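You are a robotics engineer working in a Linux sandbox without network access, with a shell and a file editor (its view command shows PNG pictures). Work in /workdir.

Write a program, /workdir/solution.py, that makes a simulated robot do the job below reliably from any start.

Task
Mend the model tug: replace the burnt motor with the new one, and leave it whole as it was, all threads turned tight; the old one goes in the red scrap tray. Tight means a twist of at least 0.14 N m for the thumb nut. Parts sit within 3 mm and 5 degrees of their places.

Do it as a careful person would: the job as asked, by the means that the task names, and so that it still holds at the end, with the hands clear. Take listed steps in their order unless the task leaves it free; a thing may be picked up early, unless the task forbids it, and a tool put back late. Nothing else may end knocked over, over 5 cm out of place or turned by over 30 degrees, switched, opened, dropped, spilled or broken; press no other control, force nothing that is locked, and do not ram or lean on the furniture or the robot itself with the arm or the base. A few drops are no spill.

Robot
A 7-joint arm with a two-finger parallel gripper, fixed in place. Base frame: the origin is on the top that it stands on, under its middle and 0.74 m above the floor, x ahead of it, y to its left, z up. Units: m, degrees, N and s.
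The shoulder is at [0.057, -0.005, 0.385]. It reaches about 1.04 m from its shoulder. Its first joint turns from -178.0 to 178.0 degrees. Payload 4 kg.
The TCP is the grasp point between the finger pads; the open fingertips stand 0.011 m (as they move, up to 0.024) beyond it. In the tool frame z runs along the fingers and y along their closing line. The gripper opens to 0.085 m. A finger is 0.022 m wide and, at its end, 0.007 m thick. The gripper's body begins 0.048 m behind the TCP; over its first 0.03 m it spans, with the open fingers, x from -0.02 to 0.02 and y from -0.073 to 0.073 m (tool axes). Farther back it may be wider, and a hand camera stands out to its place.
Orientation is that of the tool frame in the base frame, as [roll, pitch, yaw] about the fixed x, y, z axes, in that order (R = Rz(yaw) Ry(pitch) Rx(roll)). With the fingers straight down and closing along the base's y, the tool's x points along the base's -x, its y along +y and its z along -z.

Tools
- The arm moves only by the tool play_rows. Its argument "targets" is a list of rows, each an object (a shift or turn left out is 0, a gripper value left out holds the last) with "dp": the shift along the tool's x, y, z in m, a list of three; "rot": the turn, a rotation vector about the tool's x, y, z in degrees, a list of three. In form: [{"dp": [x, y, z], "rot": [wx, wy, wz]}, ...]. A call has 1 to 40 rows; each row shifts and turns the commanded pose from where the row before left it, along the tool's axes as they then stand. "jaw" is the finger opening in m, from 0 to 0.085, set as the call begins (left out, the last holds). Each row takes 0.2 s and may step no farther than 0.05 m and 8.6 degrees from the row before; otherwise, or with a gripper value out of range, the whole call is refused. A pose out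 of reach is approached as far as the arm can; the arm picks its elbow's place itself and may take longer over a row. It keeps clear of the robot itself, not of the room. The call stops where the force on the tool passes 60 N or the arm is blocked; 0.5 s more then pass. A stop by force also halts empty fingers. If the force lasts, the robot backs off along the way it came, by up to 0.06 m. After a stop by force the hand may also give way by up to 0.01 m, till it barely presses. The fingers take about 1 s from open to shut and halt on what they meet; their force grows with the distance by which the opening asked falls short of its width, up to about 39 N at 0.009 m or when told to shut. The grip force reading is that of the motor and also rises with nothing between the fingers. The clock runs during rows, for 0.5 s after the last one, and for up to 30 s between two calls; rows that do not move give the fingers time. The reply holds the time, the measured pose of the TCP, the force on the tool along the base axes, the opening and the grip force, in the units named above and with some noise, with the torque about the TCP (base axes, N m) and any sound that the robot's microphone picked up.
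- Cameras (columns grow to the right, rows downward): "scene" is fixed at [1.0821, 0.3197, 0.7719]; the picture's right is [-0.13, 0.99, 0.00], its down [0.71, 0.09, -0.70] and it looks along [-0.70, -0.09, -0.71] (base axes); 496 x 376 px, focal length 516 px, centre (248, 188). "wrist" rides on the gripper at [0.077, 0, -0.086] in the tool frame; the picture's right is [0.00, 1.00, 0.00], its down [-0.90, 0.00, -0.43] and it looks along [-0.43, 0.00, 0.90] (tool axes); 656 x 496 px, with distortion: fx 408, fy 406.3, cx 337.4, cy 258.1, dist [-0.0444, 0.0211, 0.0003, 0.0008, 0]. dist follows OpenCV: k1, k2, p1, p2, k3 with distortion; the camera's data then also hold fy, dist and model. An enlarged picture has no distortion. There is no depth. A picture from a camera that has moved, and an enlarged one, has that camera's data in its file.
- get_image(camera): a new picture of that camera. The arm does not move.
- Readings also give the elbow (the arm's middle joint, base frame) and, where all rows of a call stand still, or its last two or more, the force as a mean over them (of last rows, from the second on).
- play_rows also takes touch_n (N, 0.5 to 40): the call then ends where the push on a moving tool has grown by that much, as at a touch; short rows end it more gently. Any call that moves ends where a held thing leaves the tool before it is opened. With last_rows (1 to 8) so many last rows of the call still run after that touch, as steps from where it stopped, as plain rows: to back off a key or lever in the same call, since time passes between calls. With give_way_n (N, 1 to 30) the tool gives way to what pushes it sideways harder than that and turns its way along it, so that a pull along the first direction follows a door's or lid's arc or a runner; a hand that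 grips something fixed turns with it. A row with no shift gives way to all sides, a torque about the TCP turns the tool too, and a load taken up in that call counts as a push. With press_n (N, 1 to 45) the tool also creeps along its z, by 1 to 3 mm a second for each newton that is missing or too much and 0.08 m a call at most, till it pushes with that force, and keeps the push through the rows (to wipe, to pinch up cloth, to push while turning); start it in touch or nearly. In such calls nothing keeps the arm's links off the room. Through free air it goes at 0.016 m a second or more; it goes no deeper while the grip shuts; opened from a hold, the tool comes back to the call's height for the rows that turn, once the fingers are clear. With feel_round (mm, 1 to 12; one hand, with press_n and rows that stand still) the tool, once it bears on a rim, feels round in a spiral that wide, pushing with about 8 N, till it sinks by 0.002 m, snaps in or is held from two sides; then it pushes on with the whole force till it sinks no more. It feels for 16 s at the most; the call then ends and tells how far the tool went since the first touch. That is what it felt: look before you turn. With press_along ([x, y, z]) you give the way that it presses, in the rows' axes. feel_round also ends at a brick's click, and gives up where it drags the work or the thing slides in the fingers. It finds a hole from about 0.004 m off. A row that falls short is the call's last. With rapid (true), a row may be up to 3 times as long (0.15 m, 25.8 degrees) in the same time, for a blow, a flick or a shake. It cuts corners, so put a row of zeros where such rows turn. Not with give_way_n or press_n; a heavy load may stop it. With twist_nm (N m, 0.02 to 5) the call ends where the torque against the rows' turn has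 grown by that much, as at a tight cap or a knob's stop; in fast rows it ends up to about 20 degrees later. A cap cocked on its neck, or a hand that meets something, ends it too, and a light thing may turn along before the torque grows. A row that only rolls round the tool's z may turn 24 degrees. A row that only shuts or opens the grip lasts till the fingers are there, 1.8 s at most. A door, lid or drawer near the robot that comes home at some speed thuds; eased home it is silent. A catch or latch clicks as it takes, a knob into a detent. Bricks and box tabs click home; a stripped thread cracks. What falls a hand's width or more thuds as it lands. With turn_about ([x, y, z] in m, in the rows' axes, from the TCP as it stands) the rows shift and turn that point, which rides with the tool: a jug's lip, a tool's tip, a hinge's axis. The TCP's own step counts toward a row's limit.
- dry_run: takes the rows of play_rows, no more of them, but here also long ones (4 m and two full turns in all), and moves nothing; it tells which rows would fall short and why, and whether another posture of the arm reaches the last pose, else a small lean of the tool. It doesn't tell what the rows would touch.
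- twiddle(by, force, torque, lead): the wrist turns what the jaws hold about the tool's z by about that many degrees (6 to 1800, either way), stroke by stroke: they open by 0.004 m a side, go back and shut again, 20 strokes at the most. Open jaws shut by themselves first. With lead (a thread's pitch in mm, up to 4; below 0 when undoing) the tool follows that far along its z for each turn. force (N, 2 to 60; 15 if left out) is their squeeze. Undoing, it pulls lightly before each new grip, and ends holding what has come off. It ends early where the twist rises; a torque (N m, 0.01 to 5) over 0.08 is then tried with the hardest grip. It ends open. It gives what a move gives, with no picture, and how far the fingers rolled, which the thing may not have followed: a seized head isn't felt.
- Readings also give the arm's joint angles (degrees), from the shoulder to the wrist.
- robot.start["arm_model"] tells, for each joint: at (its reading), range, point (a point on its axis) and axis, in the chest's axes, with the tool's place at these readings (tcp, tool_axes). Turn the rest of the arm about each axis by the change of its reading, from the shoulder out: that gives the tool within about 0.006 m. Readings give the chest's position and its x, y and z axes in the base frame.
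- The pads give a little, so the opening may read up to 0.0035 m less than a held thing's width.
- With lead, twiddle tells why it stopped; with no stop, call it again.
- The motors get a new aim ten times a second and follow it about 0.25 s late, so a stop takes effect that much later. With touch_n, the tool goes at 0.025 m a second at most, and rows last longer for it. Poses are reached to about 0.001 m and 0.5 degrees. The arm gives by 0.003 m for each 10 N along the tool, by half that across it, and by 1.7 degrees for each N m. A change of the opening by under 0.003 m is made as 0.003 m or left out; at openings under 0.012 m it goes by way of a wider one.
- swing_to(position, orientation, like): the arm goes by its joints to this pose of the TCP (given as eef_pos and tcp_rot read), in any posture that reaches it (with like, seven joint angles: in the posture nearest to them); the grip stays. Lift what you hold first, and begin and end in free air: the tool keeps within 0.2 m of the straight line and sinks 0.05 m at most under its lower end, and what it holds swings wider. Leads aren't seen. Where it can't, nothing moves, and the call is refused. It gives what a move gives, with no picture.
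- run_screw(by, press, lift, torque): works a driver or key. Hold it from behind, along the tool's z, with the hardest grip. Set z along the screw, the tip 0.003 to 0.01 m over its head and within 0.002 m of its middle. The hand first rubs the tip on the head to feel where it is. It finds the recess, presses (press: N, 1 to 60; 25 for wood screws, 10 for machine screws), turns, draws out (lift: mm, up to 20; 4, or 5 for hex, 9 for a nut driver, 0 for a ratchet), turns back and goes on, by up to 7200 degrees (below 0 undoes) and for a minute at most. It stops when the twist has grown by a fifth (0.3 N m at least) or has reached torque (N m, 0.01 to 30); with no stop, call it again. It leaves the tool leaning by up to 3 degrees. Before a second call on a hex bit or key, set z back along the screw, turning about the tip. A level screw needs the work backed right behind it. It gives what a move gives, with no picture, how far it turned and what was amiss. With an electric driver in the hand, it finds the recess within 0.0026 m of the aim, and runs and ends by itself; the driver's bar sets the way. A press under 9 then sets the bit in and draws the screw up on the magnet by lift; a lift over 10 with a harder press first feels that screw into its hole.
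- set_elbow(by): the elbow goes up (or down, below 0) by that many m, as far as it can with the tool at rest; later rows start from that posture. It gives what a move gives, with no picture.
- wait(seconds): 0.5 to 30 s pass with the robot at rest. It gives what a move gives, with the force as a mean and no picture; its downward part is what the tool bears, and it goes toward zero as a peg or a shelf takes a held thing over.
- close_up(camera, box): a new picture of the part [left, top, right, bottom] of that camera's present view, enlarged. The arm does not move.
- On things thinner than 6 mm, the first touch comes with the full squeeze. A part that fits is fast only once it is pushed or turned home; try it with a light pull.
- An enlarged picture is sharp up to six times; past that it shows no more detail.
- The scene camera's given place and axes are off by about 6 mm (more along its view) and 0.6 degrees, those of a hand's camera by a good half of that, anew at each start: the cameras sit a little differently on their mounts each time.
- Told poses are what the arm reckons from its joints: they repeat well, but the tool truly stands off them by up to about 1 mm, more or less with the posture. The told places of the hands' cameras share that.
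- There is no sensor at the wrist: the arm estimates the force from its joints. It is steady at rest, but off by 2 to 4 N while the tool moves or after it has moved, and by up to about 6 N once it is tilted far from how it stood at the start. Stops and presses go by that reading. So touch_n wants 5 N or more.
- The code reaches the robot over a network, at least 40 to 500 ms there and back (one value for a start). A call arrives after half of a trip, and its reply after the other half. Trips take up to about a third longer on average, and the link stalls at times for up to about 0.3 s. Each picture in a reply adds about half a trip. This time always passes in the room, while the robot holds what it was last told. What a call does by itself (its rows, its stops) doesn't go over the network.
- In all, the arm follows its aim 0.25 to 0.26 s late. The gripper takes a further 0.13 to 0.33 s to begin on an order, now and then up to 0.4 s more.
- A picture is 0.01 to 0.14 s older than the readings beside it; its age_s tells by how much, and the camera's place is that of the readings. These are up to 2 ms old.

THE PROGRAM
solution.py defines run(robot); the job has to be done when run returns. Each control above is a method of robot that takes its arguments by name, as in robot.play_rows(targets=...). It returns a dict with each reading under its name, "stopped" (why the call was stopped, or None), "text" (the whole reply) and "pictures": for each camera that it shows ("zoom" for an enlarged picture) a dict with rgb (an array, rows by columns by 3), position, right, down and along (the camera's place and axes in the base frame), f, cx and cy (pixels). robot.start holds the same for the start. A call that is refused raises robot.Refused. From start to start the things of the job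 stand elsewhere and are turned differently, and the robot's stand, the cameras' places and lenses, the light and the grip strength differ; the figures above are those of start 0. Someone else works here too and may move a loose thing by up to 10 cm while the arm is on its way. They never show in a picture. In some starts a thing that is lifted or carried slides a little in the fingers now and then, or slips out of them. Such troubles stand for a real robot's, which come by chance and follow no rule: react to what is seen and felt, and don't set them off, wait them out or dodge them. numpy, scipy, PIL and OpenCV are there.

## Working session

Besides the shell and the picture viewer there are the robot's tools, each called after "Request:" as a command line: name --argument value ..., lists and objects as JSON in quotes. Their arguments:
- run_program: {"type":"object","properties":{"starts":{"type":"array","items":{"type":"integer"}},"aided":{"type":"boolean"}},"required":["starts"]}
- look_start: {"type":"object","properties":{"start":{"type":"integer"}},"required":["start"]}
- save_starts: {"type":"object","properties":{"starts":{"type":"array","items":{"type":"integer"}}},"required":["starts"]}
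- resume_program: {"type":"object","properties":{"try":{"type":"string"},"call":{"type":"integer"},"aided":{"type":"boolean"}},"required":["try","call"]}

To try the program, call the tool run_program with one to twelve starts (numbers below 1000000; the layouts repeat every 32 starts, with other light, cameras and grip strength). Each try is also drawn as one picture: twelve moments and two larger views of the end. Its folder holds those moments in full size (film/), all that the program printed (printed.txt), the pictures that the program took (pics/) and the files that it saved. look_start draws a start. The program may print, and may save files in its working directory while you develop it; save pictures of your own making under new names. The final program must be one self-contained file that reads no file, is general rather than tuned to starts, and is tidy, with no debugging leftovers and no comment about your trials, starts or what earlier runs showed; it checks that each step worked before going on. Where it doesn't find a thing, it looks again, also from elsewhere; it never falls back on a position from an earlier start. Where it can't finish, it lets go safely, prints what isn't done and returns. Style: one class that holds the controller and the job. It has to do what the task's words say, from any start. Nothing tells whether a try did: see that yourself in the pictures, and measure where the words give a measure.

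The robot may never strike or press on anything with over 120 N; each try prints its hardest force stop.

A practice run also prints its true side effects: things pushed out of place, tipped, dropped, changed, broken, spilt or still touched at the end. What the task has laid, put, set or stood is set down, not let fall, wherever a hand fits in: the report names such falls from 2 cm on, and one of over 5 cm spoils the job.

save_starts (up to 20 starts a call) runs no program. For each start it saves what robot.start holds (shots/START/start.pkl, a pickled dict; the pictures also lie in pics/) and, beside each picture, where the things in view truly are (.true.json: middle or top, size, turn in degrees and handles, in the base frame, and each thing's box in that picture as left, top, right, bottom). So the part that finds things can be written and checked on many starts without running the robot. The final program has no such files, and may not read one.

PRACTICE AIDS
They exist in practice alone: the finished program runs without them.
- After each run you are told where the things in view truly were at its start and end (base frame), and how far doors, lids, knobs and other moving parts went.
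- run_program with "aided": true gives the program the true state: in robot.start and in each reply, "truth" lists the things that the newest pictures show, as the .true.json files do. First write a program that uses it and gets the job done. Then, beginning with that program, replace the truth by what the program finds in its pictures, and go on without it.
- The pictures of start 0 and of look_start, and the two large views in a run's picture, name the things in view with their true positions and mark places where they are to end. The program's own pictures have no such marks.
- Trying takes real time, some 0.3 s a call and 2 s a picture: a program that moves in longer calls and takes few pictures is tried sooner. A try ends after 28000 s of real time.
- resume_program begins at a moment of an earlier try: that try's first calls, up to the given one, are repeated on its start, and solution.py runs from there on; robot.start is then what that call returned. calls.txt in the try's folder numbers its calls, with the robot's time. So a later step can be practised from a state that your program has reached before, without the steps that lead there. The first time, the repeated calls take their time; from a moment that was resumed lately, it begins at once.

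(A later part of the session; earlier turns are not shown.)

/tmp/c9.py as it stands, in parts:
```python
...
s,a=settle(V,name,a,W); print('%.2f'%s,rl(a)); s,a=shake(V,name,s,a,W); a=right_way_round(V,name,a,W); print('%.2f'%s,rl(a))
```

```bash
cd /workdir && sed -n 330,620p src/f_robot.py
```

```text
        if name in self.riders("hull"):
            self.follow("hull", view)
        self.follow(name, view)
        tool = self.world[name] @ grip.at
        if distance(tool, planned) > 4 * MM or turn_between(tool, planned) > 6:
            raise InterruptedError(f"the {name} has moved")
        self.align(shifted(tool, hover))
        if self.lower(tool, (10, 10), way=way) > 1.5 * MM:
            self.move([shifted(tool, hover)])
            self.lose(name)
            raise InterruptedError(f"the fingers met something beside the {name}")
        self.align(tool)
        self.set_jaw(0.0)
        if abs(self.opening - grip.width) > 5 * MM:
            self.set_jaw(opening)
            self.move([shifted(tool, hover)])
            self.lose(name)
            raise InterruptedError(f"the fingers did not close on the {name}")
        score, at = track(self.look(), name, self.world[name], self.world)
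        if score > SURE:
            self.relocate(name, at)
        self.take_up(name)
        if self.lift(UP * 0.015 if way is UP else hover, 3 * MM, 14):
            self.lower(tool, (14,), way=way)
            self.let_go(opening)
            self.move([shifted(tool, hover)])
            raise InterruptedError(f"the {name} does not come up")
        self.shunned.pop()

    def put(self, name, parent, place):
        """Lines the held thing up, sets it down by feel, lets go and sees where it stands."""
        seated = parent == SEATS[name][0] and distance(place, SEATS[name][1]) < 0.01
        stations = np.multiply(STATIONS[name] if seated else (25,), MM)

        def tool(height):
            return raised(self.placed(parent, place), height) @ inverse(self.load[name])

        self.travel(tool(stations[0]))
        for height in stations:
            if self.lower(tool(height), (8, 8)) > 2 * MM:
                raise InterruptedError(f"the {name} met something on its way in")
            view = self.look()
            if parent and in_sight(view, parent, self.things()) > 0.2:
                self.follow(parent, view)
            if not self.follow_load(view) and seated:
                raise InterruptedError(f"the {name} can't be made out between the fingers")
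            self.align(tool(height), 3 if seated else 1)
        floor = height_range(name, self.placed(parent, place))[0]
        drop = max(0.0, floor - lowest_tip(tool(0), self.width))
        short = self.lower(tool(drop), (8, 20) if seated else (7, 7), 0.004)
        if short > (1.8 if seated else 5) * MM:
            self.bare &= np.linalg.norm(carry(self.board, CELLS) - tool(0)[:3, 3], axis=-1) > 0.05
            raise InterruptedError(f"the {name} stops {short / MM:.0f} mm short of its place")
        access = self.access(name, self.placed(parent, place), self.grip(), drop + MM)
        self.let_go(access[0] if access else self.width + 0.008)
        self.relocate(name, self.placed(parent, place))
        self.fly([raised(self.aim, self.headroom(name, self.aim, self.width))])
        view = self.look()
        if parent:
            self.follow(parent, view)
        for other in self.group(name):
            self.follow(other, view)
        if not (parent or self.riders(name)):
            self.relocate(name, right_way_round([view], name, self.world[name], self.world))

    def drag(self, name):
        """Draws a thing that can't be gripped into the open, under the shut fingertips; tells if there was a way."""
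        tool, shift = self.plan_drag(name)
        if tool is None:
            return False
        self.travel(raised(tool, RETREAT), 0.0)
        self.relocate(name, shifted(self.world[name], shift))
        self.lose(name)
        if self.lower(tool, (8, 8), 0.004) < 3 * MM:
            self.move([raised(self.aim, -3 * MM)])
            self.move([shifted(self.aim, shift)], 0.004)
        self.fly([raised(self.aim, RETREAT)])
        return True

    def plan_drag(self, name):
        """Where to press on a thing, and the shift along its level that gives it the most room."""
        form, at, others = PARTS[name].form, self.world[name], self.obstacles(name)
        shapes = [(PARTS[other].form, place) for other, place in others.items()] + self.fixtures + self.keep_out
        low, propped = height_range(name, at)[0], laid_flat(name, at)[1] > 5
        sliding = resting(form, at, max(low, MAT_TOP * propped))

        def room(shift):
            return min(gap(form, shifted(at, shift + UP * 0.05), *placed, 0.04) for placed in shapes)

        shifts = [length * pose(yaw=yaw)[:3, 0] for length, yaw in product((0.035, 0.07), range(0, 360, 20))]
        shifts = [shift for shift in shifts if room(shift) > room(0)
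                  and borne(others, name, at[:3, 3] + shift, low - MM, MM)
                  and all(self.fits(name, shifted(sliding, shift * share)) for share in (0.25, 0.5, 0.75, 1))]
        shifts.sort(key=lambda shift: 0.2 * abs(carry(inverse(self.board), at[:3, 3] + shift)[1]) - room(shift))
        for shift, tool in product(shifts[:6], presses_for(name, at, self.board)):
            hands = [(hand_shapes(0)[1], shifted(tool, shift * k / 4 + UP * rise))
                     for k in range(5) for rise in (0, 0.03, RETREAT)]
            end = shifted(tool, shift)
            if (strain(end, 66, self.board) < np.inf and self.has_room(hands, others, 2 * MM)
                    and self.reaches([tool, end])):
                return tool, shift
        return None, None

    def make_way(self, name):
        """Gives the hand more room round a thing that it can't get at, and has it sought anew from another side."""
        for other in ("deckhouse", "clamp"):
            if other != name and other in self.world and self.is_at(other, "aside"):
                self.bring(other, "apart")
        self.keep_out[0] = LEAFLET, self.board @ pose(y=0.02)
        self.sides = self.sides[1:] + self.sides[:1]
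        self.lose(name)

    def headroom(self, name, tool, width):
        """How far a tool has to rise for its fingers to be well above a thing."""
        top = max(height_range(other, self.world[other])[1] for other in self.group(name))
        return max(0.035, top + 0.015 - lowest_tip(tool, width))

    def take_up(self, name):
        self.load = {other: inverse(self.tool) @ self.world.pop(other) for other in self.group(name)}
        self.held, self.width = name, self.opening

    def let_go(self, opening):
        self.world, self.held, self.load = self.things(), None, {}
        self.set_jaw(min(opening, 0.085))

    # ------------------------------------------------------------ the nuts

    def over_nut(self, name, height, yaw):
        """The tool's pose for turning a nut that stands so high on its stud.

        The light hull creeps along with the fingers, so they aim a little towards where it first stood.
        """
        x, y, z = self.seat_of(name)[:3, 3]
        back = np.clip((self.board @ SEATS[name][1])[:2, 3] - (x, y), -0.4 * MM, 0.4 * MM)
        return pose(*back + (x, y), z + height - 2 * MM + tip_reach(NUT_WIDTH), roll=180, yaw=yaw)

    def see_nut(self, name):
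        """Measures the hull anew, and how far up its stud a nut stands.

        From close by the hull's fit can slip along its rail, so its former pose stays if that suits the nut far better.
        """
        def with_hull_at(hull):
            self.relocate("hull", hull)
            return best(refit([view], name, raised(self.seat_of(name), z * MM), self.world, (0.2, 0.2, 2, 0, 0, 0))
                        for z in (0, 2, 4, 6))

        view, former = self.look(), self.world["hull"]
        self.follow("hull", view)
        latest = self.world["hull"]
        score, at = with_hull_at(former if with_hull_at(former)[0] > with_hull_at(latest)[0] + 0.08 else latest)
        if score < SURE - 0.05:
            self.lose(name)
            raise InterruptedError(f"the {name} is not on its stud")
        self.world[name] = at
        return at[2, 3] - self.seat_of(name)[2, 3]

    def straddle_nut(self, name):
        """Brings the open fingers down round a nut; returns how far up its stud it stands."""
        self.unwind()
        yaw = bearing(self.seat_of(name)[:3, 3] - SHOULDER) + np.clip(self.roll_now(), -120, 120)
        self.travel(self.over_nut(name, 0.035, yaw), NUT_OPENING)
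        height = self.see_nut(name)
        self.align(self.over_nut(name, 0.035, yaw), 1)
        if self.lower(self.over_nut(name, height, yaw), (10, 10)) > 2 * MM:
            raise InterruptedError(f"the fingers met something beside the {name}")
        return height

    def grip_nut(self, name, height, joint, press):
        """Winds the open hand to an angle of the last joint, shuts it on a nut and bears down with press (N).

        Returns the nut's height, as reckoned from the turns so far unless the picture tells otherwise.
        """
        self.roll(self.joint - joint)
        seen = self.see_nut(name)
        height = np.clip(height, seen - 0.7 * MM, seen + 0.7 * MM)
        self.align(self.over_nut(name, height, twist(self.aim)), 2)
        self.set_jaw(0.0)
        if abs(self.opening - NUT_WIDTH) > 2.5 * MM:
            self.set_jaw(NUT_OPENING)
            self.lose(name)
            raise InterruptedError(f"the fingers did not close on the {name}")
        if press:
            self.move([raised(self.aim, -0.3 * MM * press)])
        return height

    def release_nut(self, press):
        if press:
            self.move([raised(self.aim, 0.3 * MM * press)], jaw=NUT_OPENING)
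        self.set_jaw(NUT_OPENING)

    def pull_nut(self, name):
        """Tries the gripped nut with a light pull: holds it if it comes off, else lets it go; tells which."""
        start = self.tool
        self.take_up(name)
        if self.lift(UP * 0.008, 0.5 * MM, 7):
            self.lower(start, (10,))
            self.let_go(NUT_OPENING)
        return bool(self.held)

    def unscrew(self, name):
        """Turns a nut off its stud and ends holding it."""
        height = self.straddle_nut(name)
        height = height if height > MM else 0.0
        for _ in range(14):
            press = 10 if height < 0.5 * MM else 0
            height = self.grip_nut(name, height, -STROKE / 2, press) + STROKE / 360 * PITCH
            self.roll(-STROKE, PITCH)
            self.world[name] = raised(self.seat_of(name), min(height, THREAD))
            if height > THREAD + 0.1 * MM and self.pull_nut(name):
                return
            self.release_nut(press)
        raise RuntimeError(f"the {name} does not come off")

    def screw_on(self, name):
        """Sets a nut on its stud and runs it down till it is nearly home."""
        self.bring(name, "seat")
        height = self.straddle_nut(name)
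        height = THREAD if height > THREAD - MM else height
        if height < THREAD / 2:
            self.grip_nut(name, height, self.joint, 0)
            if self.pull_nut(name):
                self.put(name, *self.plan(name, None)[1:])
                self.lose(name)
                raise InterruptedError(f"the {name} slid down its stud without taking the thread")
        for _ in range(11):
            if height < 0.5 * MM:
                return
            height = self.grip_nut(name, height, STROKE / 2, 5)
            angle = np.clip(45 * ((height - 0.2 * MM) / PITCH * 8 // 1), 0, STROKE)
            self.roll(angle, PITCH)
            height -= angle / 360 * PITCH
            self.release_nut(5)
        self.bring(name, "aside")
        raise InterruptedError(f"the {name} does not take the thread")

    def tighten_nuts(self):
        """Tightens the nuts by turns till one is found tight already, since the clamp rocks on the motor."""
        for visit, name in enumerate(["aft nut", "fore nut"] * 4):
            if self.tighten(name) < 90 and visit > 1:
                return
        raise RuntimeError("the nuts don't stay tight")

    def tighten(self, name):
        """Turns a nut in small steps till its corners prise the fingers apart; returns the angle.

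        Against the full grip that takes some 0.3 N m, once the fingers lie on the nut's narrowest width.
        """
        height = self.straddle_nut(name)
        for stroke in range(4):
            self.grip_nut(name, height, STROKE / 2, 10)
            openings = [self.opening]
            for angle in range(13, STROKE, 13):
                self.roll(13, PITCH)
                openings.append(self.opening)
                low = np.flatnonzero(np.less(openings, min(openings) + 0.2 * MM))[-1]
                bedded = max(openings[:low + 1]) - openings[low] > 0.6 * MM
                if self.opening - openings[low] > (0.6 if bedded else 1.2) * MM:
                    self.release_nut(10)
                    return stroke * STROKE + angle
            self.release_nut(10)
        raise RuntimeError(f"the {name} turns without getting tight")

    # ------------------------------------------------------------ knowing where things are

    def things(self):
        return self.world | {name: self.tool @ at for name, at in self.load.items()}

    def riders(self, name):
        """The things that stand on the hull or the deckhouse, and so move along with it."""
        things, (length, beam, low, high) = self.things(), DECKS.get(name, (0, 0, 0, 0))
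        aboard = {other: (inverse(things[name]) @ things[other])[:3, 3]
                  for other in (self.load if name == self.held else self.world)}
        return [other for other, (x, y, z) in aboard.items() if abs(x) < length and abs(y) < beam and low < z < high]

    def group(self, name):
        """A thing and its riders, with their poses in its frame."""
        things = self.things()
        return {other: inverse(things[name]) @ things[other] for other in [name] + self.riders(name)}

    def relocate(self, name, at, but=None):
        self.world.update({other: at @ place for other, place in self.group(name).items() if other != but})

    def lose(self, name):
        group = self.group(name)
        self.missing[name] = (self.world[name], group)
        for other in group:
            del self.world[other]

    def look(self, camera="wrist"):
        view = develop(self.note(self.robot.get_image(camera=camera))["pictures"][camera], self.tool)
        if camera == "wrist":
```

```bash
cd /workdir && python - <<'EOF'
import cv2,numpy as np
ns=[297,304,309,318,323,328,335,339,345,350,353,360]
t=[]
for n in ns:
    im=cv2.imread(f'runs/069_start1059/pics/{n:03d}_wrist.png'); im=cv2.resize(im,None,fx=.7,fy=.7,interpolation=cv2.INTER_AREA)
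    cv2.putText(im,'#%d'%n,(3,16),0,0.55,(255,0,255),2); t.append(im)
cv2.imwrite('view/a.png',np.vstack([np.hstack(t[i:i+4]) for i in range(0,12,4)]))
EOF
```

```text
(no output)
```

View /workdir/view/a.png

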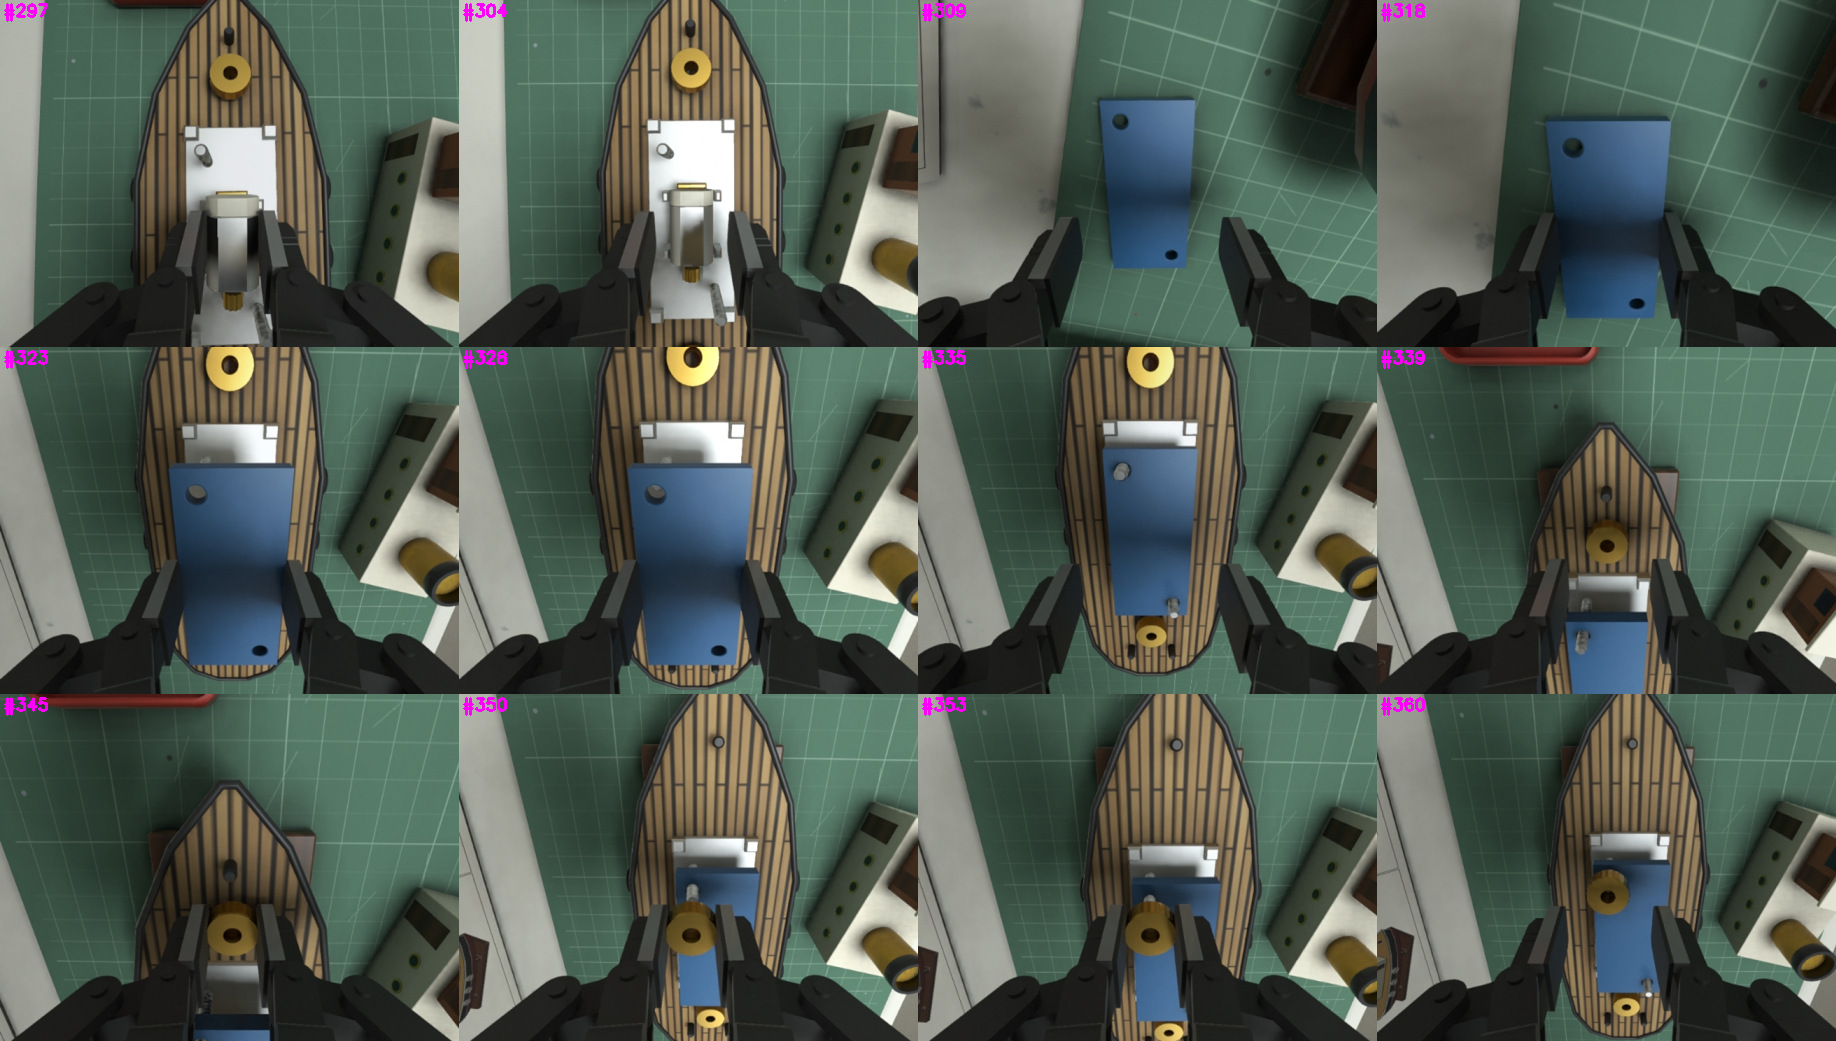

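```bash
cd /workdir && ls -t dev | head -30; ls runs | grep -E "^05[2-4]"; cat runs/052_start1017/printed.txt | head -80; diff runs/052_start1017/solution.py final_051.py
```

```text
t_kdrops.py
t_stud.py
t_rail.py
t_hull.py
sc_elbow.py
sc_1025.py
debug.py
kin.py
base.py
sc_rolls.py
sc_setel.py
t_kin.py
arm.py
sc_room.py
mk1025.py
sc_pull.py
t_flip2.py
t_flipshow.py
flips0.pkl
flips1.pkl
t_flips.py
t_flip.py
plain.py
sc_tight.py
mock.py
sc_probe.py
sc_slips.py
sc_drag.py
t_replay.py
t_house.py
052_start1012
052_start1013
052_start1014
052_start1015
052_start1016
052_start1017
052_start1018
052_start1019
052_start1020
052_start1021
052_start1022
052_start1023
053_start1017
054_start1017
Trying again: the aft nut slipped out of the fingers.
Trying again: the hull is not where it was.
Trying again: the hull is not where it was.
Trying again: the aft nut is not where it was.
The tug is mended.
```

```bash
cd /workdir && cat dev/sc_tight.py; echo ----; for d in runs/053_start1017 runs/054_start1017; do echo $d; cat $d/printed.txt | head -70; done
```

```text
def scenario(m):
    m.board = hull = pose(0.4622, 0.2602, 0, yaw=45)
    m.world = {'hull': hull}
    for name in ('clamp', 'new motor', 'fore nut', 'aft nut'):
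        m.world[name] = hull @ SEATS[name][1]
    m.see_nut = lambda name: 0.0
    m.move([raised(m.aim, 0.05)])
    def nuts(): return [t['yaw'] for t in m.robot.get_image(camera='wrist').get('truth', []) if t['name'] == 'thumb nut']
    for name in ('fore nut', 'aft nut'):
        height = m.straddle_nut(name)
        m.set_jaw(0.0); print(name, 'grip', m.reply['grip_force'], 'before', nuts())
        r = m.note(m.robot.twiddle(by=60, force=60, torque=0.2, lead=1)); m.aim = m.tool
        print({k: v for k, v in r.items() if k not in ('text', 'pictures', 'truth', 'joint angles', 'elbow', 'chest position', 'chest axes')})
        print('after', nuts())
        m.set_jaw(NUT_OPENING)
    m.move([raised(m.aim, 0.08)])
----
runs/053_start1017
{'name': 'new motor', 'centre': [0.458, 0.256, 0.085], 'size': [0.051, 0.024, 0.02], 'yaw': 45.0, 'tilt': 0, 'foot_top_z': [0.075, 0.095]}
{'name': 'blue motor clamp', 'centre': [0.463, 0.259, 0.099], 'size': [0.1, 0.044, 0.008], 'yaw': 45.0, 'tilt': 0, 'foot_top_z': [0.095, 0.103]}
{'name': 'tug deckhouse', 'centre': [0.561, 0.162, 0.04], 'size': [0.127, 0.058, 0.06], 'yaw': 30.0, 'tilt': 0, 'foot_top_z': [0.01, 0.07]}
{'name': 'tug wheelhouse', 'centre': [0.591, 0.178, 0.081], 'size': [0.046, 0.044, 0.04], 'yaw': 30.0, 'tilt': 0, 'foot_top_z': [0.061, 0.101]}
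{'name': 'yellow funnel', 'centre': [0.535, 0.146, 0.081], 'size': [0.028, 0.027, 0.04], 'yaw': 30.0, 'tilt': 0, 'foot_top_z': [0.061, 0.101]}
{'name': 'thumb nut', 'centre': [0.443, 0.223, 0.11], 'size': [0.022, 0.022, 0.014], 'yaw': -126.0, 'tilt': 0, 'foot_top_z': [0.103, 0.117]}
{'name': 'thumb nut', 'centre': [0.481, 0.298, 0.11], 'size': [0.022, 0.022, 0.014], 'yaw': -118.0, 'tilt': 0, 'foot_top_z': [0.103, 0.117]}
{'name': 'burnt motor', 'centre': [0.59, 0.458, 0.024], 'size': [0.051, 0.024, 0.02], 'yaw': 45.0, 'tilt': 0, 'foot_top_z': [0.014, 0.034]}
{'name': 'tug tray', 'top': [0.593, 0.462, 0.014], 'size': [0.114, 0.084], 'yaw': 45.0}
{'name': 'tug hull', 'centre': [0.462, 0.26, 0.062], 'size': [0.29, 0.116, 0.104], 'yaw': 45.0, 'tilt': 0, 'foot_top_z': [0.01, 0.114]}
{'name': 'tug repair board', 'centre': [0.483, 0.239, 0.005], 'size': [0.76, 0.36, 0.01], 'yaw': 45.0, 'tilt': 0, 'foot_top_z': [0.0, 0.01]}
{'name': 'leaflet', 'centre': [0.233, 0.425, 0.133], 'size': [0.42, 0.193, 0.265], 'yaw': 51.0, 'tilt': 0, 'foot_top_z': [0.0, 0.265]}
{'name': 'red scrap tray', 'centre': [0.593, 0.462, 0.021], 'size': [0.12, 0.09, 0.022], 'yaw': 45.0, 'tilt': 0, 'foot_top_z': [0.01, 0.032]}
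Traceback (most recent call last):
  File "solution.py", line 1975, in scenario
    height = m.straddle_nut(name)
  File "solution.py", line 1523, in straddle_nut
    height = self.see_nut(name)
  File "solution.py", line 1905, in g
    try: r = f(*a, **k); _S['in'] = False
             ~^^^^^^^^^
  File "solution.py", line 1514, in see_nut
    raise InterruptedError(f"the {name} is not on its stud")
InterruptedError: the fore nut is not on its stud
t 1272.2 pics 5
runs/054_start1017
fore nut
  step 0 joint 31.9 opening 21.8 Mz 0.100 true nut yaw [-126.0, -118.0]
  step 1 joint 28.0 opening 22.1 Mz 0.390 true nut yaw [-126.0, -118.0]
  step 2 joint 24.2 opening 22.1 Mz 0.150 true nut yaw [-126.0, -119.0]
  step 3 joint 19.9 opening 22.1 Mz 0.180 true nut yaw [-126.0, -119.0]
  step 4 joint 16.2 opening 21.8 Mz -0.040 true nut yaw [-126.0, -119.0]
  step 5 joint 11.9 opening 21.1 Mz 0.010 true nut yaw [-126.0, -118.0]
  step 6 joint 8.3 opening 20.4 Mz -0.010 true nut yaw [-126.0, -118.0]
  step 7 joint 5.1 opening 20.4 Mz 0.500 true nut yaw [-126.0, -119.0]
  step 8 joint 1.2 opening 21.1 Mz 0.270 true nut yaw [-126.0, -120.0]
  step 9 joint -3.0 opening 21.8 Mz 0.130 true nut yaw [-126.0, -120.0]
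aft nut
  step 0 joint -1.2 opening 21.1 Mz 0.190 true nut yaw [-126.0, -120.0]
  step 1 joint -4.6 opening 21.8 Mz 0.040 true nut yaw [-126.0, -120.0]
  step 2 joint -8.4 opening 22.1 Mz 0.160 true nut yaw [-126.0, -120.0]
  step 3 joint -12.2 opening 22.1 Mz -0.090 true nut yaw [-126.0, -120.0]
  step 4 joint -16.0 opening 21.8 Mz -0.120 true nut yaw [-126.0, -120.0]
  step 5 joint -18.4 opening 21.1 Mz -0.100 true nut yaw [-126.0, -120.0]
  step 6 joint -22.3 opening 20.7 Mz -0.090 true nut yaw [-126.0, -120.0]
  step 7 joint -25.3 opening 20.4 Mz -0.030 true nut yaw [-126.0, -120.0]
  step 8 joint -28.6 opening 20.7 Mz 0.180 true nut yaw [-126.0, -120.0]
  step 9 joint -32.4 opening 21.1 Mz 0.190 true nut yaw [-126.0, -120.0]
t 1333.1 pics 0
```

```bash
cd /workdir && sed -n 620,960p src/f_robot.py
```

```text
        if camera == "wrist":
            view.at = view.told @ self.mount
            fingers = hand_shapes(round(self.opening / MM))[0]
            view.screens = [(fingers, self.tool, 1.5 * MM), (ROBOT_STAND, np.eye(4), 0)]
        return view

    def look_at(self, point, away, joint):
        """A view of a point from about so far away, with the last joint near an angle."""
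        self.unwind()
        yaw = bearing(point - SHOULDER)
        tools = np.array([pose(*point, 0, tilt, yaw) @ pose(roll=180, yaw=joint + more) @ pose(z=-away - back)
                          for tilt, more, back in product(range(-30, 51, 10), range(-180, 180, 30), (0, 0.04, 0.08))])
        shapes = blockers(self.world, None) + [(ROBOT_STAND, np.eye(4), 0.015)]
        blind = [any(hidden(point[None], carry(tool, HAND_CAMERA), *placed)[0] for placed in shapes) for tool in tools]
        costs = (strain(tools, 55, self.board) + 0.4 * abs(wrap(last_joint(tools) - joint)) + 80 * np.array(blind)
                 + 500 * np.linalg.norm(tools[:, :3, 3] - point, axis=1))
        for index in np.argsort(costs)[:40]:
            if self.has_room([(hand_shapes(85)[1], tools[index])], self.world, 0.015) and self.reaches([tools[index]]):
                with suppress(InterruptedError):
                    self.travel(tools[index], 0.085)
                break
        return self.look()

    def follow(self, name, view):
        """Measures anew a thing that should be about where it was; a glimpse will do for an unmoved hull or tray."""
        score, at = track(view, name, self.world[name], self.things())
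        unmoved = not PARTS[name].pinches and distance(at, self.world[name]) < 1.5 * MM
        if score < SURE - 0.15 * unmoved:
            self.lose(name)
            raise InterruptedError(f"the {name} is not where it was")
        self.relocate(name, boss_right([view], name, at, self.things()) if name in STUDS else at)

    def follow_load(self, view):
        score, at = track_held(view, self.held, self.tool @ self.load[self.held], self.things())
        if score > SURE - 0.05:
            self.load = {other: inverse(self.tool) @ at @ place for other, place in self.group(self.held).items()}
        return score > SURE - 0.05

    def find_missing(self):
        for _ in range(12):
            if not self.missing:
                return
            self.locate(next(iter(self.missing)))
        raise RuntimeError("things keep going astray")

    def locate(self, name):
        """Seeks a thing where it last was, then farther and farther off, and makes sure of it from two sides."""
        last, group = self.missing[name]
        size = np.linalg.norm(PARTS[name].form.high)
        for joint in self.sides:
            unseen, mistakes = self.hiding_places(last), []
            while len(unseen):
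                view = self.look_at(unseen[0], 0.2, joint)
                self.see_what_was_shoved(view)
                shapes = [(form, at, 0.008) for form, at, _ in blockers(self.world, name) + view.screens]
                unseen = unseen[1:][~unblocked(view, unseen[1:], shapes, 60)]
                score, guess = best(found for found in self.sightings([view], name, (BOARD, self.board), last)
                                    if all(distance(found[1], wrong) > 0.015 for wrong in mistakes))
                if score < SURE - 0.05:
                    continue
                mistakes.append(guess)
                views = [self.look_at(guess[:3, 3], 0.06 + size, joint + turn) for turn in (50, -50)]
                area = PARTS[name].form, guess
                found = self.sightings(views, name, area, guess) + self.sightings(views[::-1], name, area)
                score, at = shake(views, name, *best(found), self.world)
                if score > SURE + 0.05:
                    at = right_way_round(views, name, at, self.world)
                    del self.missing[name]
                    self.world.update({other: at @ place for other, place in (group | {name: np.eye(4)}).items()})
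                    return self.review(views, name)
        raise RuntimeError(f"the {name} is nowhere to be seen")

    def see_what_was_shoved(self, view):
        """Measures anew the loose things on the mat that a view shows well, since a falling thing may hit them."""
        for name, last in list(self.world.items()):
            on_mat = PARTS[name].pinches and height_range(name, last)[0] < MAT_TOP + 2 * MM
            if on_mat and in_sight(view, name, self.world) > 0.3:
                score, at = track(view, name, last, self.world)
                if score > SURE + 0.2 and distance(at, last) > 2 * MM:
                    self.relocate(name, at)

    def hiding_places(self, last):
        """Free points on and round the board, beginning with the one where a thing last was."""
        points = carry(self.board, SEARCH_GRID)
        for placed in [(ROBOT_STAND, np.eye(4))] + [(PARTS[name].form, at) for name, at in self.world.items()]:
            points = points[clearance(points, *placed) > 0.008]
        first = at_height(last, np.clip(last[2, 3], 0.02, 0.08))[:3, 3]
        return np.r_[[first], points[np.argsort(np.linalg.norm(points - first, axis=1))]]

    def sightings(self, views, name, area, near=None):
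        """Where a thing may be in some views: anywhere, fallen from a pose, or on its seat."""
        found = seek(views, name, self.world, area)
        if near is not None and PARTS[name].pinches:
            found.append(fallen(views, name, near, self.world))
        found = [(score, at) for score, at in found
                 if distance(at, self.board) < 0.55 and not buried(name, at, self.fixtures)]
        if name in SEATS and SEATS[name][0] in self.world and self.seat_is_free(name):
            found.append(refit(views, name, self.seat_of(name), self.world, IN_PLACE))
        _, group = self.missing.get(name, (None, {}))
        return found + [with_riders(views, name, at, group, self.world)
                        for _, at in found if len(group) > 1 and lean(at) < 20]

    def seat_is_free(self, name):
        """Tells that no other thing of its kind sits in a thing's seat."""
        kind = name.split()[-1]
        return all(distance(at, self.seat_of(name)) > 0.004 for other, at in self.world.items() if other.endswith(kind))

    def review(self, views, found):
        """Checks the other things that some views should show."""
        for name in list(self.world):
            if name in self.world and name != found:
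                view = max(views, key=lambda view: in_sight(view, name, self.world))
                if in_sight(view, name, self.world) > 0.5:
                    score, at = track(view, name, self.world[name], self.world)
                    if score < SURE - 0.05:
                        self.lose(name)
                    elif distance(at, self.world[name]) > 2 * MM:
                        self.relocate(name, at, but=found)

    # ------------------------------------------------------------ moving

    def note(self, reply):
        if "eef_pos" in reply:
            self.reply = reply
            self.tool = pose(*reply["eef_pos"], *reply["tcp_rot"])
            self.opening, self.joint = reply["opening"], reply["joint angles"][6]
        return reply

    def play(self, rows, end, **options):
        """Plays rows that lead to a pose; tells whether a touch or twist that was watched for ended them."""
        for first in range(0, len(rows), 40):
            reply = self.note(self.robot.play_rows(targets=rows[first:first + 40], **options))
            stop, short = reply["stopped"], any(key.startswith("out of reach") for key in reply)
            if stop or short:
                break
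        astray = distance(self.tool, end) > 0.008 or turn_between(self.tool, end) > 5
        if astray and not (stop or short):
            self.swing(self.tool, reply["joint angles"])
        self.aim = self.tool if stop or short or astray else end
        self.cramped |= astray and not stop
        if self.held and (self.opening < self.width - 0.004 or "left the tool" in (stop or "")):
            name = self.held
            self.let_go(self.width + 0.016)
            self.lose(name)
            self.note(self.robot.wait(seconds=1.5))
            raise InterruptedError(f"the {name} slipped out of the fingers")
        if stop and options.keys() & {"touch_n", "twist_nm"}:
            return True
        if stop or astray:
            raise InterruptedError(stop or "the arm did not get there")
        return False

    def move(self, path, step=STRIDE, **options):
        return self.play(rows_through(in_steps(self.aim, path, step, 8.0)), path[-1], **options)

    def roll_now(self):
        """The tool's roll as last_joint reckons it, on the side to which the last joint is wound."""
        return self.joint + wrap(last_joint(self.tool) - self.joint)

    def roll(self, angle, pitch=0.0, **options):
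        """Turns the tool about its axis, following a thread of this pitch."""
        count, sink = int(abs(angle) / 24) + 1, pitch * angle / 360
        return self.play([{"dp": [0, 0, float(sink / count)], "rot": [0, 0, float(angle / count)]}] * count,
                         self.aim @ pose(z=sink, yaw=angle), **options)

    def set_jaw(self, opening):
        self.play([{}], self.aim, jaw=float(opening))

    def travel(self, target, opening=None):
        """Goes straight up, across no higher than it takes to clear everything, and straight down.

        A hand that leans or is high up comes down in stages on the way, so that the wrist need not bend too far.
        The fingers are set to the opening only once they are clear.
        """
        def clear(tools, height):
            placed = [(form, at_height(tool, height) @ at) for tool in tools for form, at in shapes]
            return self.has_room(placed, self.world, 0.012)

        jaw = {} if opening is None else {"jaw": float(opening)}
        turn = abs(last_joint(target) - self.joint) + turn_between(self.aim, target) / 4
        way = between(self.aim, target, self.joint, int(max(distance(self.aim, target) / 0.03, turn / 15)) + 1)
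        shapes = [(hand_shapes(round(width / MM))[1], np.eye(4)) for width in (self.opening, *jaw.values())]
        shapes += [(PARTS[name].form, at) for name, at in self.load.items()]
        floor = max(target[2, 3], 0.2 * bool(self.missing))
        level, stage = max(self.aim[2, 3], floor), []
        for tool in way:
            level = next((z for z in np.arange(level, 0.28, 0.005) if clear([tool], z)), level)
        if level > self.aim[2, 3] + MM:
            self.fly([at_height(self.aim, level)])
        for index, tool in enumerate(way[:-1]):
            stage.append(at_height(tool, level))
            while (lean(tool) < 165 or level > 0.33) and level - STAIR > floor and clear(way[index:], level - STAIR):
                level -= STAIR
            if level < stage[-1][2, 3] - MM:
                self.fly(stage, **jaw)
                self.fly([at_height(tool, level)])
                stage = []
        self.fly(stage + [at_height(way[-1], level)], **jaw)
        if jaw and abs(self.opening - opening) > 0.003:
            self.set_jaw(opening)
        if level > target[2, 3] + MM:
            self.fly([target])

    def fly(self, path, **options):
        """Moves through free air, with stops to raise the elbow before it swings out or comes near the furniture."""
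        steps = in_steps(self.aim, path, STRIDE, 8.0)[1:]
        while steps:
            swing, room = self.arm_outlook(steps)
            if swing.max() > ELBOW_SWING or room.min() < 0:
                self.note(self.robot.set_elbow(by=0.3))
                swing, room = self.arm_outlook(steps)
            fine = (swing[1:] < max(ELBOW_SWING, swing[1] + 0.05)) & (room[1:] > min(0, room[0] - 3 * MM))
            count = np.argmin(np.r_[fine, False])
            if not count:
                self.cramped = True
                raise InterruptedError("the arm has no room to go on")
            self.move(steps[:count], **options)
            steps = steps[count:]

    def arm_outlook(self, steps):
        """For now and for each step: how far the elbow is off its highest place, and what room the arm has."""
        elbows, wrists = forecast(self.robot.start["arm_model"], self.reply, [self.tool] + steps)
        links = np.r_[np.linspace(SHOULDER[None], elbows, 12), np.linspace(elbows, wrists, 12)]
        rooms = [clearance(links.reshape(-1, 3), *placed).reshape(len(links), -1).min(0) for placed in self.keep_out]
        return (np.linalg.norm(elbows - SHOULDER - high_elbow(wrists - SHOULDER), axis=1),
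                np.min(rooms + [elbows[:, 2] - 0.25], 0) - ARM_RADIUS)

    def swing(self, target, like):
        """Goes to a pose by the joints, into a posture like some angles; tells whether there was a way."""
        turn = Rotation.from_matrix(target[:3, :3]).as_euler("xyz", degrees=True)
        with suppress(self.robot.Refused):
            self.note(self.robot.swing_to(position=target[:3, 3].tolist(), orientation=turn.tolist(), like=like))
            self.aim = self.tool
            return True
        return False

    def pass_mast(self):
        """Brings the arm to the front of the robot's mast if its forearm lies behind it."""
        elbow, end = np.array(self.reply["elbow"]), wrist(self.tool)
        if bearing(end) > 90 and wrap(bearing(SHOULDER + end - elbow) - bearing(MAST - elbow)) > 0:
            for reach, height, like in ROUND_THE_MAST:
                if not self.swing(pose(*SHOULDER, yaw=like[0]) @ pose(reach, 0, height, 180, 0, like[6]), like):
                    raise InterruptedError("the arm finds no way past its mast")
            self.cramped = True

    def unwind(self):
        """Swings the arm into its plain posture, high over the tug, if it is cramped or its wrist has turned over."""
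        if self.cramped or abs(self.reply["joint angles"][4]) > 100:
            with suppress(InterruptedError):
                self.fly([at_height(self.aim, 0.4)])
            self.cramped = False
            heading = float(bearing(self.board[:3, 3] - SHOULDER))
            ahead = pose(*SHOULDER, yaw=heading)
            for tilt, yaw in product((0, 30, 55), (0, 60, -60)):
                home = ahead @ pose(0.44 + 0.0027 * tilt, 0, 0.015, 0, -tilt) @ pose(roll=180, yaw=yaw)
                if self.swing(home, [heading, 20, 0, 100, 0, 60 - tilt, yaw]):
                    return

    def align(self, target, times=3):
        """Steers by the measured pose till the tool stands at a target close by."""
        for _ in range(times):
            miss = target[:3, 3] - self.tool[:3, 3]
            if np.linalg.norm(miss * (1, 1, 0.5)) < 0.4 * MM and turn_between(target, self.tool) < 0.4:
                return
            self.aim = self.tool
            self.move([target], 0.01)

    def lower(self, target, forces, beyond=0.0, way=UP):
        """Sinks by feel as deep as a target, or a little beyond, pushing with each force in turn.

        It goes against the way out; returns how far is left.
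        """
        def left():
            return (self.tool - target)[:3, 3] @ way

        for force in forces:
            end = shifted(self.aim, -way * (left() + beyond))
            if left() < 1.2 * MM or not self.move([end], 0.003 if beyond else 0.005, touch_n=force):
                break
        return left()

    def lift(self, shift, step, force):
        """Draws the held thing out; tells whether it is held back."""
        return self.move([shifted(self.aim, shift)], step, touch_n=force)


def run(robot):
    TugMender(robot).run()
```

```bash
cd /workdir && cat runs/055_start1017/printed.txt; cat dev/debug.py; for s in 1048 1052 1058; do echo == $s; awk '{print $1,$2,$4}' runs/069_start$s/calls.txt | grep get_image | tail -12 | tr '\n' ';'; echo; done
```

```text
fore nut grip 39.1 before [-126.0, -118.0]
{'stopped': 'the twist at the wrist rose to the torque asked for', 't': 1267.9, 'eef_pos': [0.4813, 0.2974, 0.1316], 'tcp_rot': [179.9, 0.4, 154.4], 'wrist_force': [0.7, -0.9, 0.4], 'mean force': [0.66, -0.87, 0.44], 'moment': [-0.08, 0.1, -0.04], 'opening': 0.0326, 'grip_force': 0.1, 'fingers rolled': 2.0, 'strokes': 2}
after [-126.0, -118.0]
aft nut grip 39.1 before [-126.0, -118.0]
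{'stopped': 'the twist at the wrist rose to the torque asked for', 't': 1291.5, 'eef_pos': [0.4434, 0.2226, 0.1317], 'tcp_rot': [-179.8, -0.2, 120.4], 'wrist_force': [-0.7, 1.0, 1.2], 'mean force': [-0.69, 0.86, 1.19], 'moment': [-0.35, 0.02, 0.02], 'opening': 0.0337, 'grip_force': 0.0, 'fingers rolled': 22.0, 'strokes': 2}
after [-126.0, -118.0]
t 1294.2 pics 0


# ======== DEV ONLY ========
import pickle, time, traceback, warnings; warnings.filterwarnings("ignore", "Gimbal")
np.set_printoptions(precision=1, suppress=True, linewidth=200)
_F = open('detail.txt', 'w'); _LOG = []; _S = {}
def det(*a): print('%6.1f' % _S['m'].reply['t'], *a, file=_F, flush=True)
def _rel(at):
    m = _S['m']; b = np.eye(4) if m.board is None else m.board
    if at is None: return None
    d = inverse(b) @ at
    return '(%.1f %.1f %.1f|%.1f %.1f %.1f)' % (*d[:3, 3] * 1000, *Rotation.from_matrix(d[:3, :3]).as_euler('xyz', degrees=True))
def _fmt(x):
    if isinstance(x, np.ndarray) and x.shape == (4, 4): return _rel(x)
    if isinstance(x, SimpleNamespace): return 'grip w%.0f c%.0f' % (x.width * 1000, getattr(x, 'cost', 0)) if hasattr(x, 'width') else '#%d' % x.n if hasattr(x, 'n') else '.'
    if isinstance(x, (float, np.floating)): return '%.4g' % x
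    if isinstance(x, (tuple, list)): return '[' + ' '.join(str(_fmt(y)) for y in x[:4]) + ']'
    if isinstance(x, dict): return ''
    return x
_NAMES = {'tug deckhouse': ('deckhouse', (0, 0, -0.0045)), 'thumb nut': ('nut', (0, 0, 0)), 'blue motor clamp': ('clamp', (0, 0, 0)), 'new motor': ('new motor', (0.0055, 0, 0)), 'burnt motor': ('burnt motor', (0.0055, 0, 0)), 'tug hull': ('hull', (0, 0, -0.062))}
def _wrap(owner, name, extra=None):
    f = owner[name] if isinstance(owner, dict) else getattr(owner, name)
    def g(*a, **k):
        t = time.process_time(); b = a if isinstance(owner, dict) else a[1:]
        if name == 'track' and _S.get('in'): return f(*a, **k)
        _S['in'] = name == 'seek'
        try: r = f(*a, **k); _S['in'] = False
        except BaseException as e:
            det(name, *map(_fmt, b), '!!', repr(e)[:150]); raise
        t = time.process_time() - t
        det(name, *map(_fmt, b), '->', _fmt(sorted(r, key=lambda g: -g[0])[:3] if name == 'seek' else r), extra(_S['m']) if extra else '', 'cpu%.0f' % t if t > 1.5 else ''); return r
    if isinstance(owner, dict): owner[name] = g
    else: setattr(owner, name, g)
_look = TugMender.look
def _look2(m, camera='wrist'):
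    r = m.note(m.robot.get_image(camera=camera)); real = m.robot
    m.robot = SimpleNamespace(get_image=lambda camera: r)
    try: v = _look(m, camera)
    finally: m.robot = real
    p = dict(r['pictures'][camera]); p['rgb'] = cv2.imencode('.png', p['rgb'])[1]; v.n = len(_LOG)
    _LOG.append(dict(tag='%.0f' % m.reply['t'], pic=p, p=m.tool[:3, 3], R=m.tool[:3, :3], o=m.opening, truth=r.get('truth'), things=m.things(), mount=m.mount, board=m.board, held=m.held))
    return v
TugMender.look = _look2
_note = TugMender.note
def _note2(m, r):
    _S['m'] = m; _note(m, r)
    if r.get('sound'): det('SOUND', r['sound'])
    if r.get('stopped') and 'as much as was asked' not in r['stopped']: det('STOP', r['stopped'][:120])
    if 'out of reach, approached as far as the arm can' in r: det('SHORT', r['out of reach, approached as far as the arm can'])
    return r
TugMender.note = _note2
_play = TugMender.play
def _play2(m, rows, end, **o):
    j = m.reply['joint angles']
    try: return _play(m, rows, end, **o)
    except InterruptedError as e:
        if 'get there' in str(e): det('ASTRAY', _rel(m.tool), 'wanted', _rel(end), 'rows', len(rows), j, m.reply['joint angles'], m.reply['text'][:300].replace('\n', ' '))
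        raise
TugMender.play = _play2
_roll = TugMender.roll
def _roll2(m, angle, *a, **k):
    r = _roll(m, angle, *a, **k)
    if angle == 13: _S.setdefault('seq', []).append('%.1f:%.2f' % (m.opening * 1000, m.reply['moment'][2]))
    return r
TugMender.roll = _roll2
for n in ('track', 'track_held', 'seek', 'find_tug', 'calibrate'): _wrap(globals(), n)
for n in ('plan', 'pick', 'put', 'see_nut', 'unscrew', 'locate', 'bring', 'lift', 'take_up', 'drag', 'plan_drag', 'swing'): _wrap(TugMender, n)
_wrap(TugMender, 'lower', lambda m: str(m.reply['wrist_force']))
_wrap(TugMender, 'tighten', lambda m: ' '.join(_S.pop('seq', [])))
_wrap(TugMender, 'travel', lambda m: 'j3 %.0f j5 %.0f j6 %.0f j7 %.0f pred %.0f' % (*[m.reply['joint angles'][k] for k in (2,4,5,6)], last_joint(m.tool)))
_reach = TugMender.reaches
def _reach2(m, tools):
    r = _reach(m, tools)
    if not r: det('unreachable', _fmt(tools))
    return r
TugMender.reaches = _reach2
_K=np.linspace(0,1,14)[:,None]; _LQ=np.array([(x,.165+.193*t,.265*t) for x in np.linspace(-.25,.33,30) for t in np.linspace(0,1,16)])
def _gaps(m):
    s,e,w=carry(inverse(m.board),np.array([SHOULDER,m.reply['elbow'],SHOULDER+wrist(m.tool)])); X=np.r_[s+_K*(e-s),e+_K*(w-e)]
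    return 1000*np.array([np.hypot(np.maximum(.34-X[:,1],0),np.maximum(.745-X[:,2],0)).min()-.046,np.linalg.norm(X[:,None]-_LQ,axis=2).min()-.046,.565-X[:,1].max()-.046,e[2]])
def _note3(m,r):
    _note2(m,r)
    if m.bare.any(): _S['gaps']=np.minimum(_S.get('gaps',999),_gaps(m))
    return r
TugMender.note=_note3
_move=TugMender.move
def _move2(m,path,step=0.035,**o):
    if 'touch_n' in o or m.board is None: return _move(m,path,step,**o)
    e=forecast(m.robot.start['arm_model'],m.reply,in_steps(m.aim,path,step,8.0))[0][-1]; r=_move(m,path,step,**o)
    d=1000*np.linalg.norm(e-m.reply['elbow']); _S['miss']=max(_S.get('miss',0),d)
    if d>15: det('FORECAST off %.0f mm'%d,m.reply['joint angles'])
    return r
TugMender.move=_move2
_ARM={'at': [14.86, 28.29, -25.77, 75.7, 12.09, 78.69, 139.66], 'range': [[-175.0, 175.0], [-126.0, 126.0], [-175.0, 175.0], [2.0, 145.0], [-175.0, 175.0], [-117.0, 117.0], [-175.0, 175.0]], 'point': [[0.06, 0.0, -0.1283], [0.0614, -0.0052, 0.0], [0.1594, 0.0142, 0.1853], [0.2519, 0.0447, 0.3718], [0.404, 0.1818, 0.3323], [0.4831, 0.2492, 0.3115], [0.4829, 0.2494, 0.1441]], 'axis': [[0.0, 0.0, 1.0], [-0.2565, 0.9666, 0.0], [-0.4581, -0.1216, -0.8805], [-0.6009, 0.7723, 0.206], [-0.7478, -0.6343, 0.1961], [-0.6467, 0.7627, 0.0008], [0.0005, -0.0006, 1.0]], 'slides': [False, False, False, False, False, False, False], 'tcp': [0.4828, 0.2495, 0.002], 'tool_axes': [[-1.0, 0.0008, 0.0005], [0.0008, 1.0, 0.0006], [-0.0005, 0.0006, -1.0]]}
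def run(robot):
    robot.start.setdefault('arm_model',_ARM)
    m = TugMender(robot)
    try: (scenario(m) if 'scenario' in globals() else m.run())
    except Exception: traceback.print_exc(limit=-4)
    finally: pickle.dump(_LOG, open('log.pkl', 'wb')); print('t', m.reply['t'], 'pics', len(_LOG), 'gaps', _S.get('gaps'), 'forecast miss %.0f'%_S.get('miss',0))
== 1048
561 1062.9 get_image;570 1075.0 get_image;574 1082.7 get_image;596 1105.8 get_image;600 1113.8 get_image;621 1136.3 get_image;625 1143.6 get_image;637 1159.6 get_image;644 1170.1 get_image;648 1176.0 get_image;653 1182.3 get_image;658 1188.8 get_image;
== 1052
481 933.1 get_image;491 946.4 get_image;495 954.5 get_image;518 979.3 get_image;521 986.4 get_image;543 1009.8 get_image;547 1017.2 get_image;560 1035.6 get_image;569 1048.2 get_image;573 1054.4 get_image;578 1060.7 get_image;585 1069.4 get_image;
== 1058
465 881.6 get_image;475 895.1 get_image;478 902.0 get_image;502 927.5 get_image;506 936.2 get_image;538 969.5 get_image;542 978.0 get_image;556 996.0 get_image;565 1008.5 get_image;569 1014.7 get_image;574 1021.0 get_image;579 1027.8 get_image;
```

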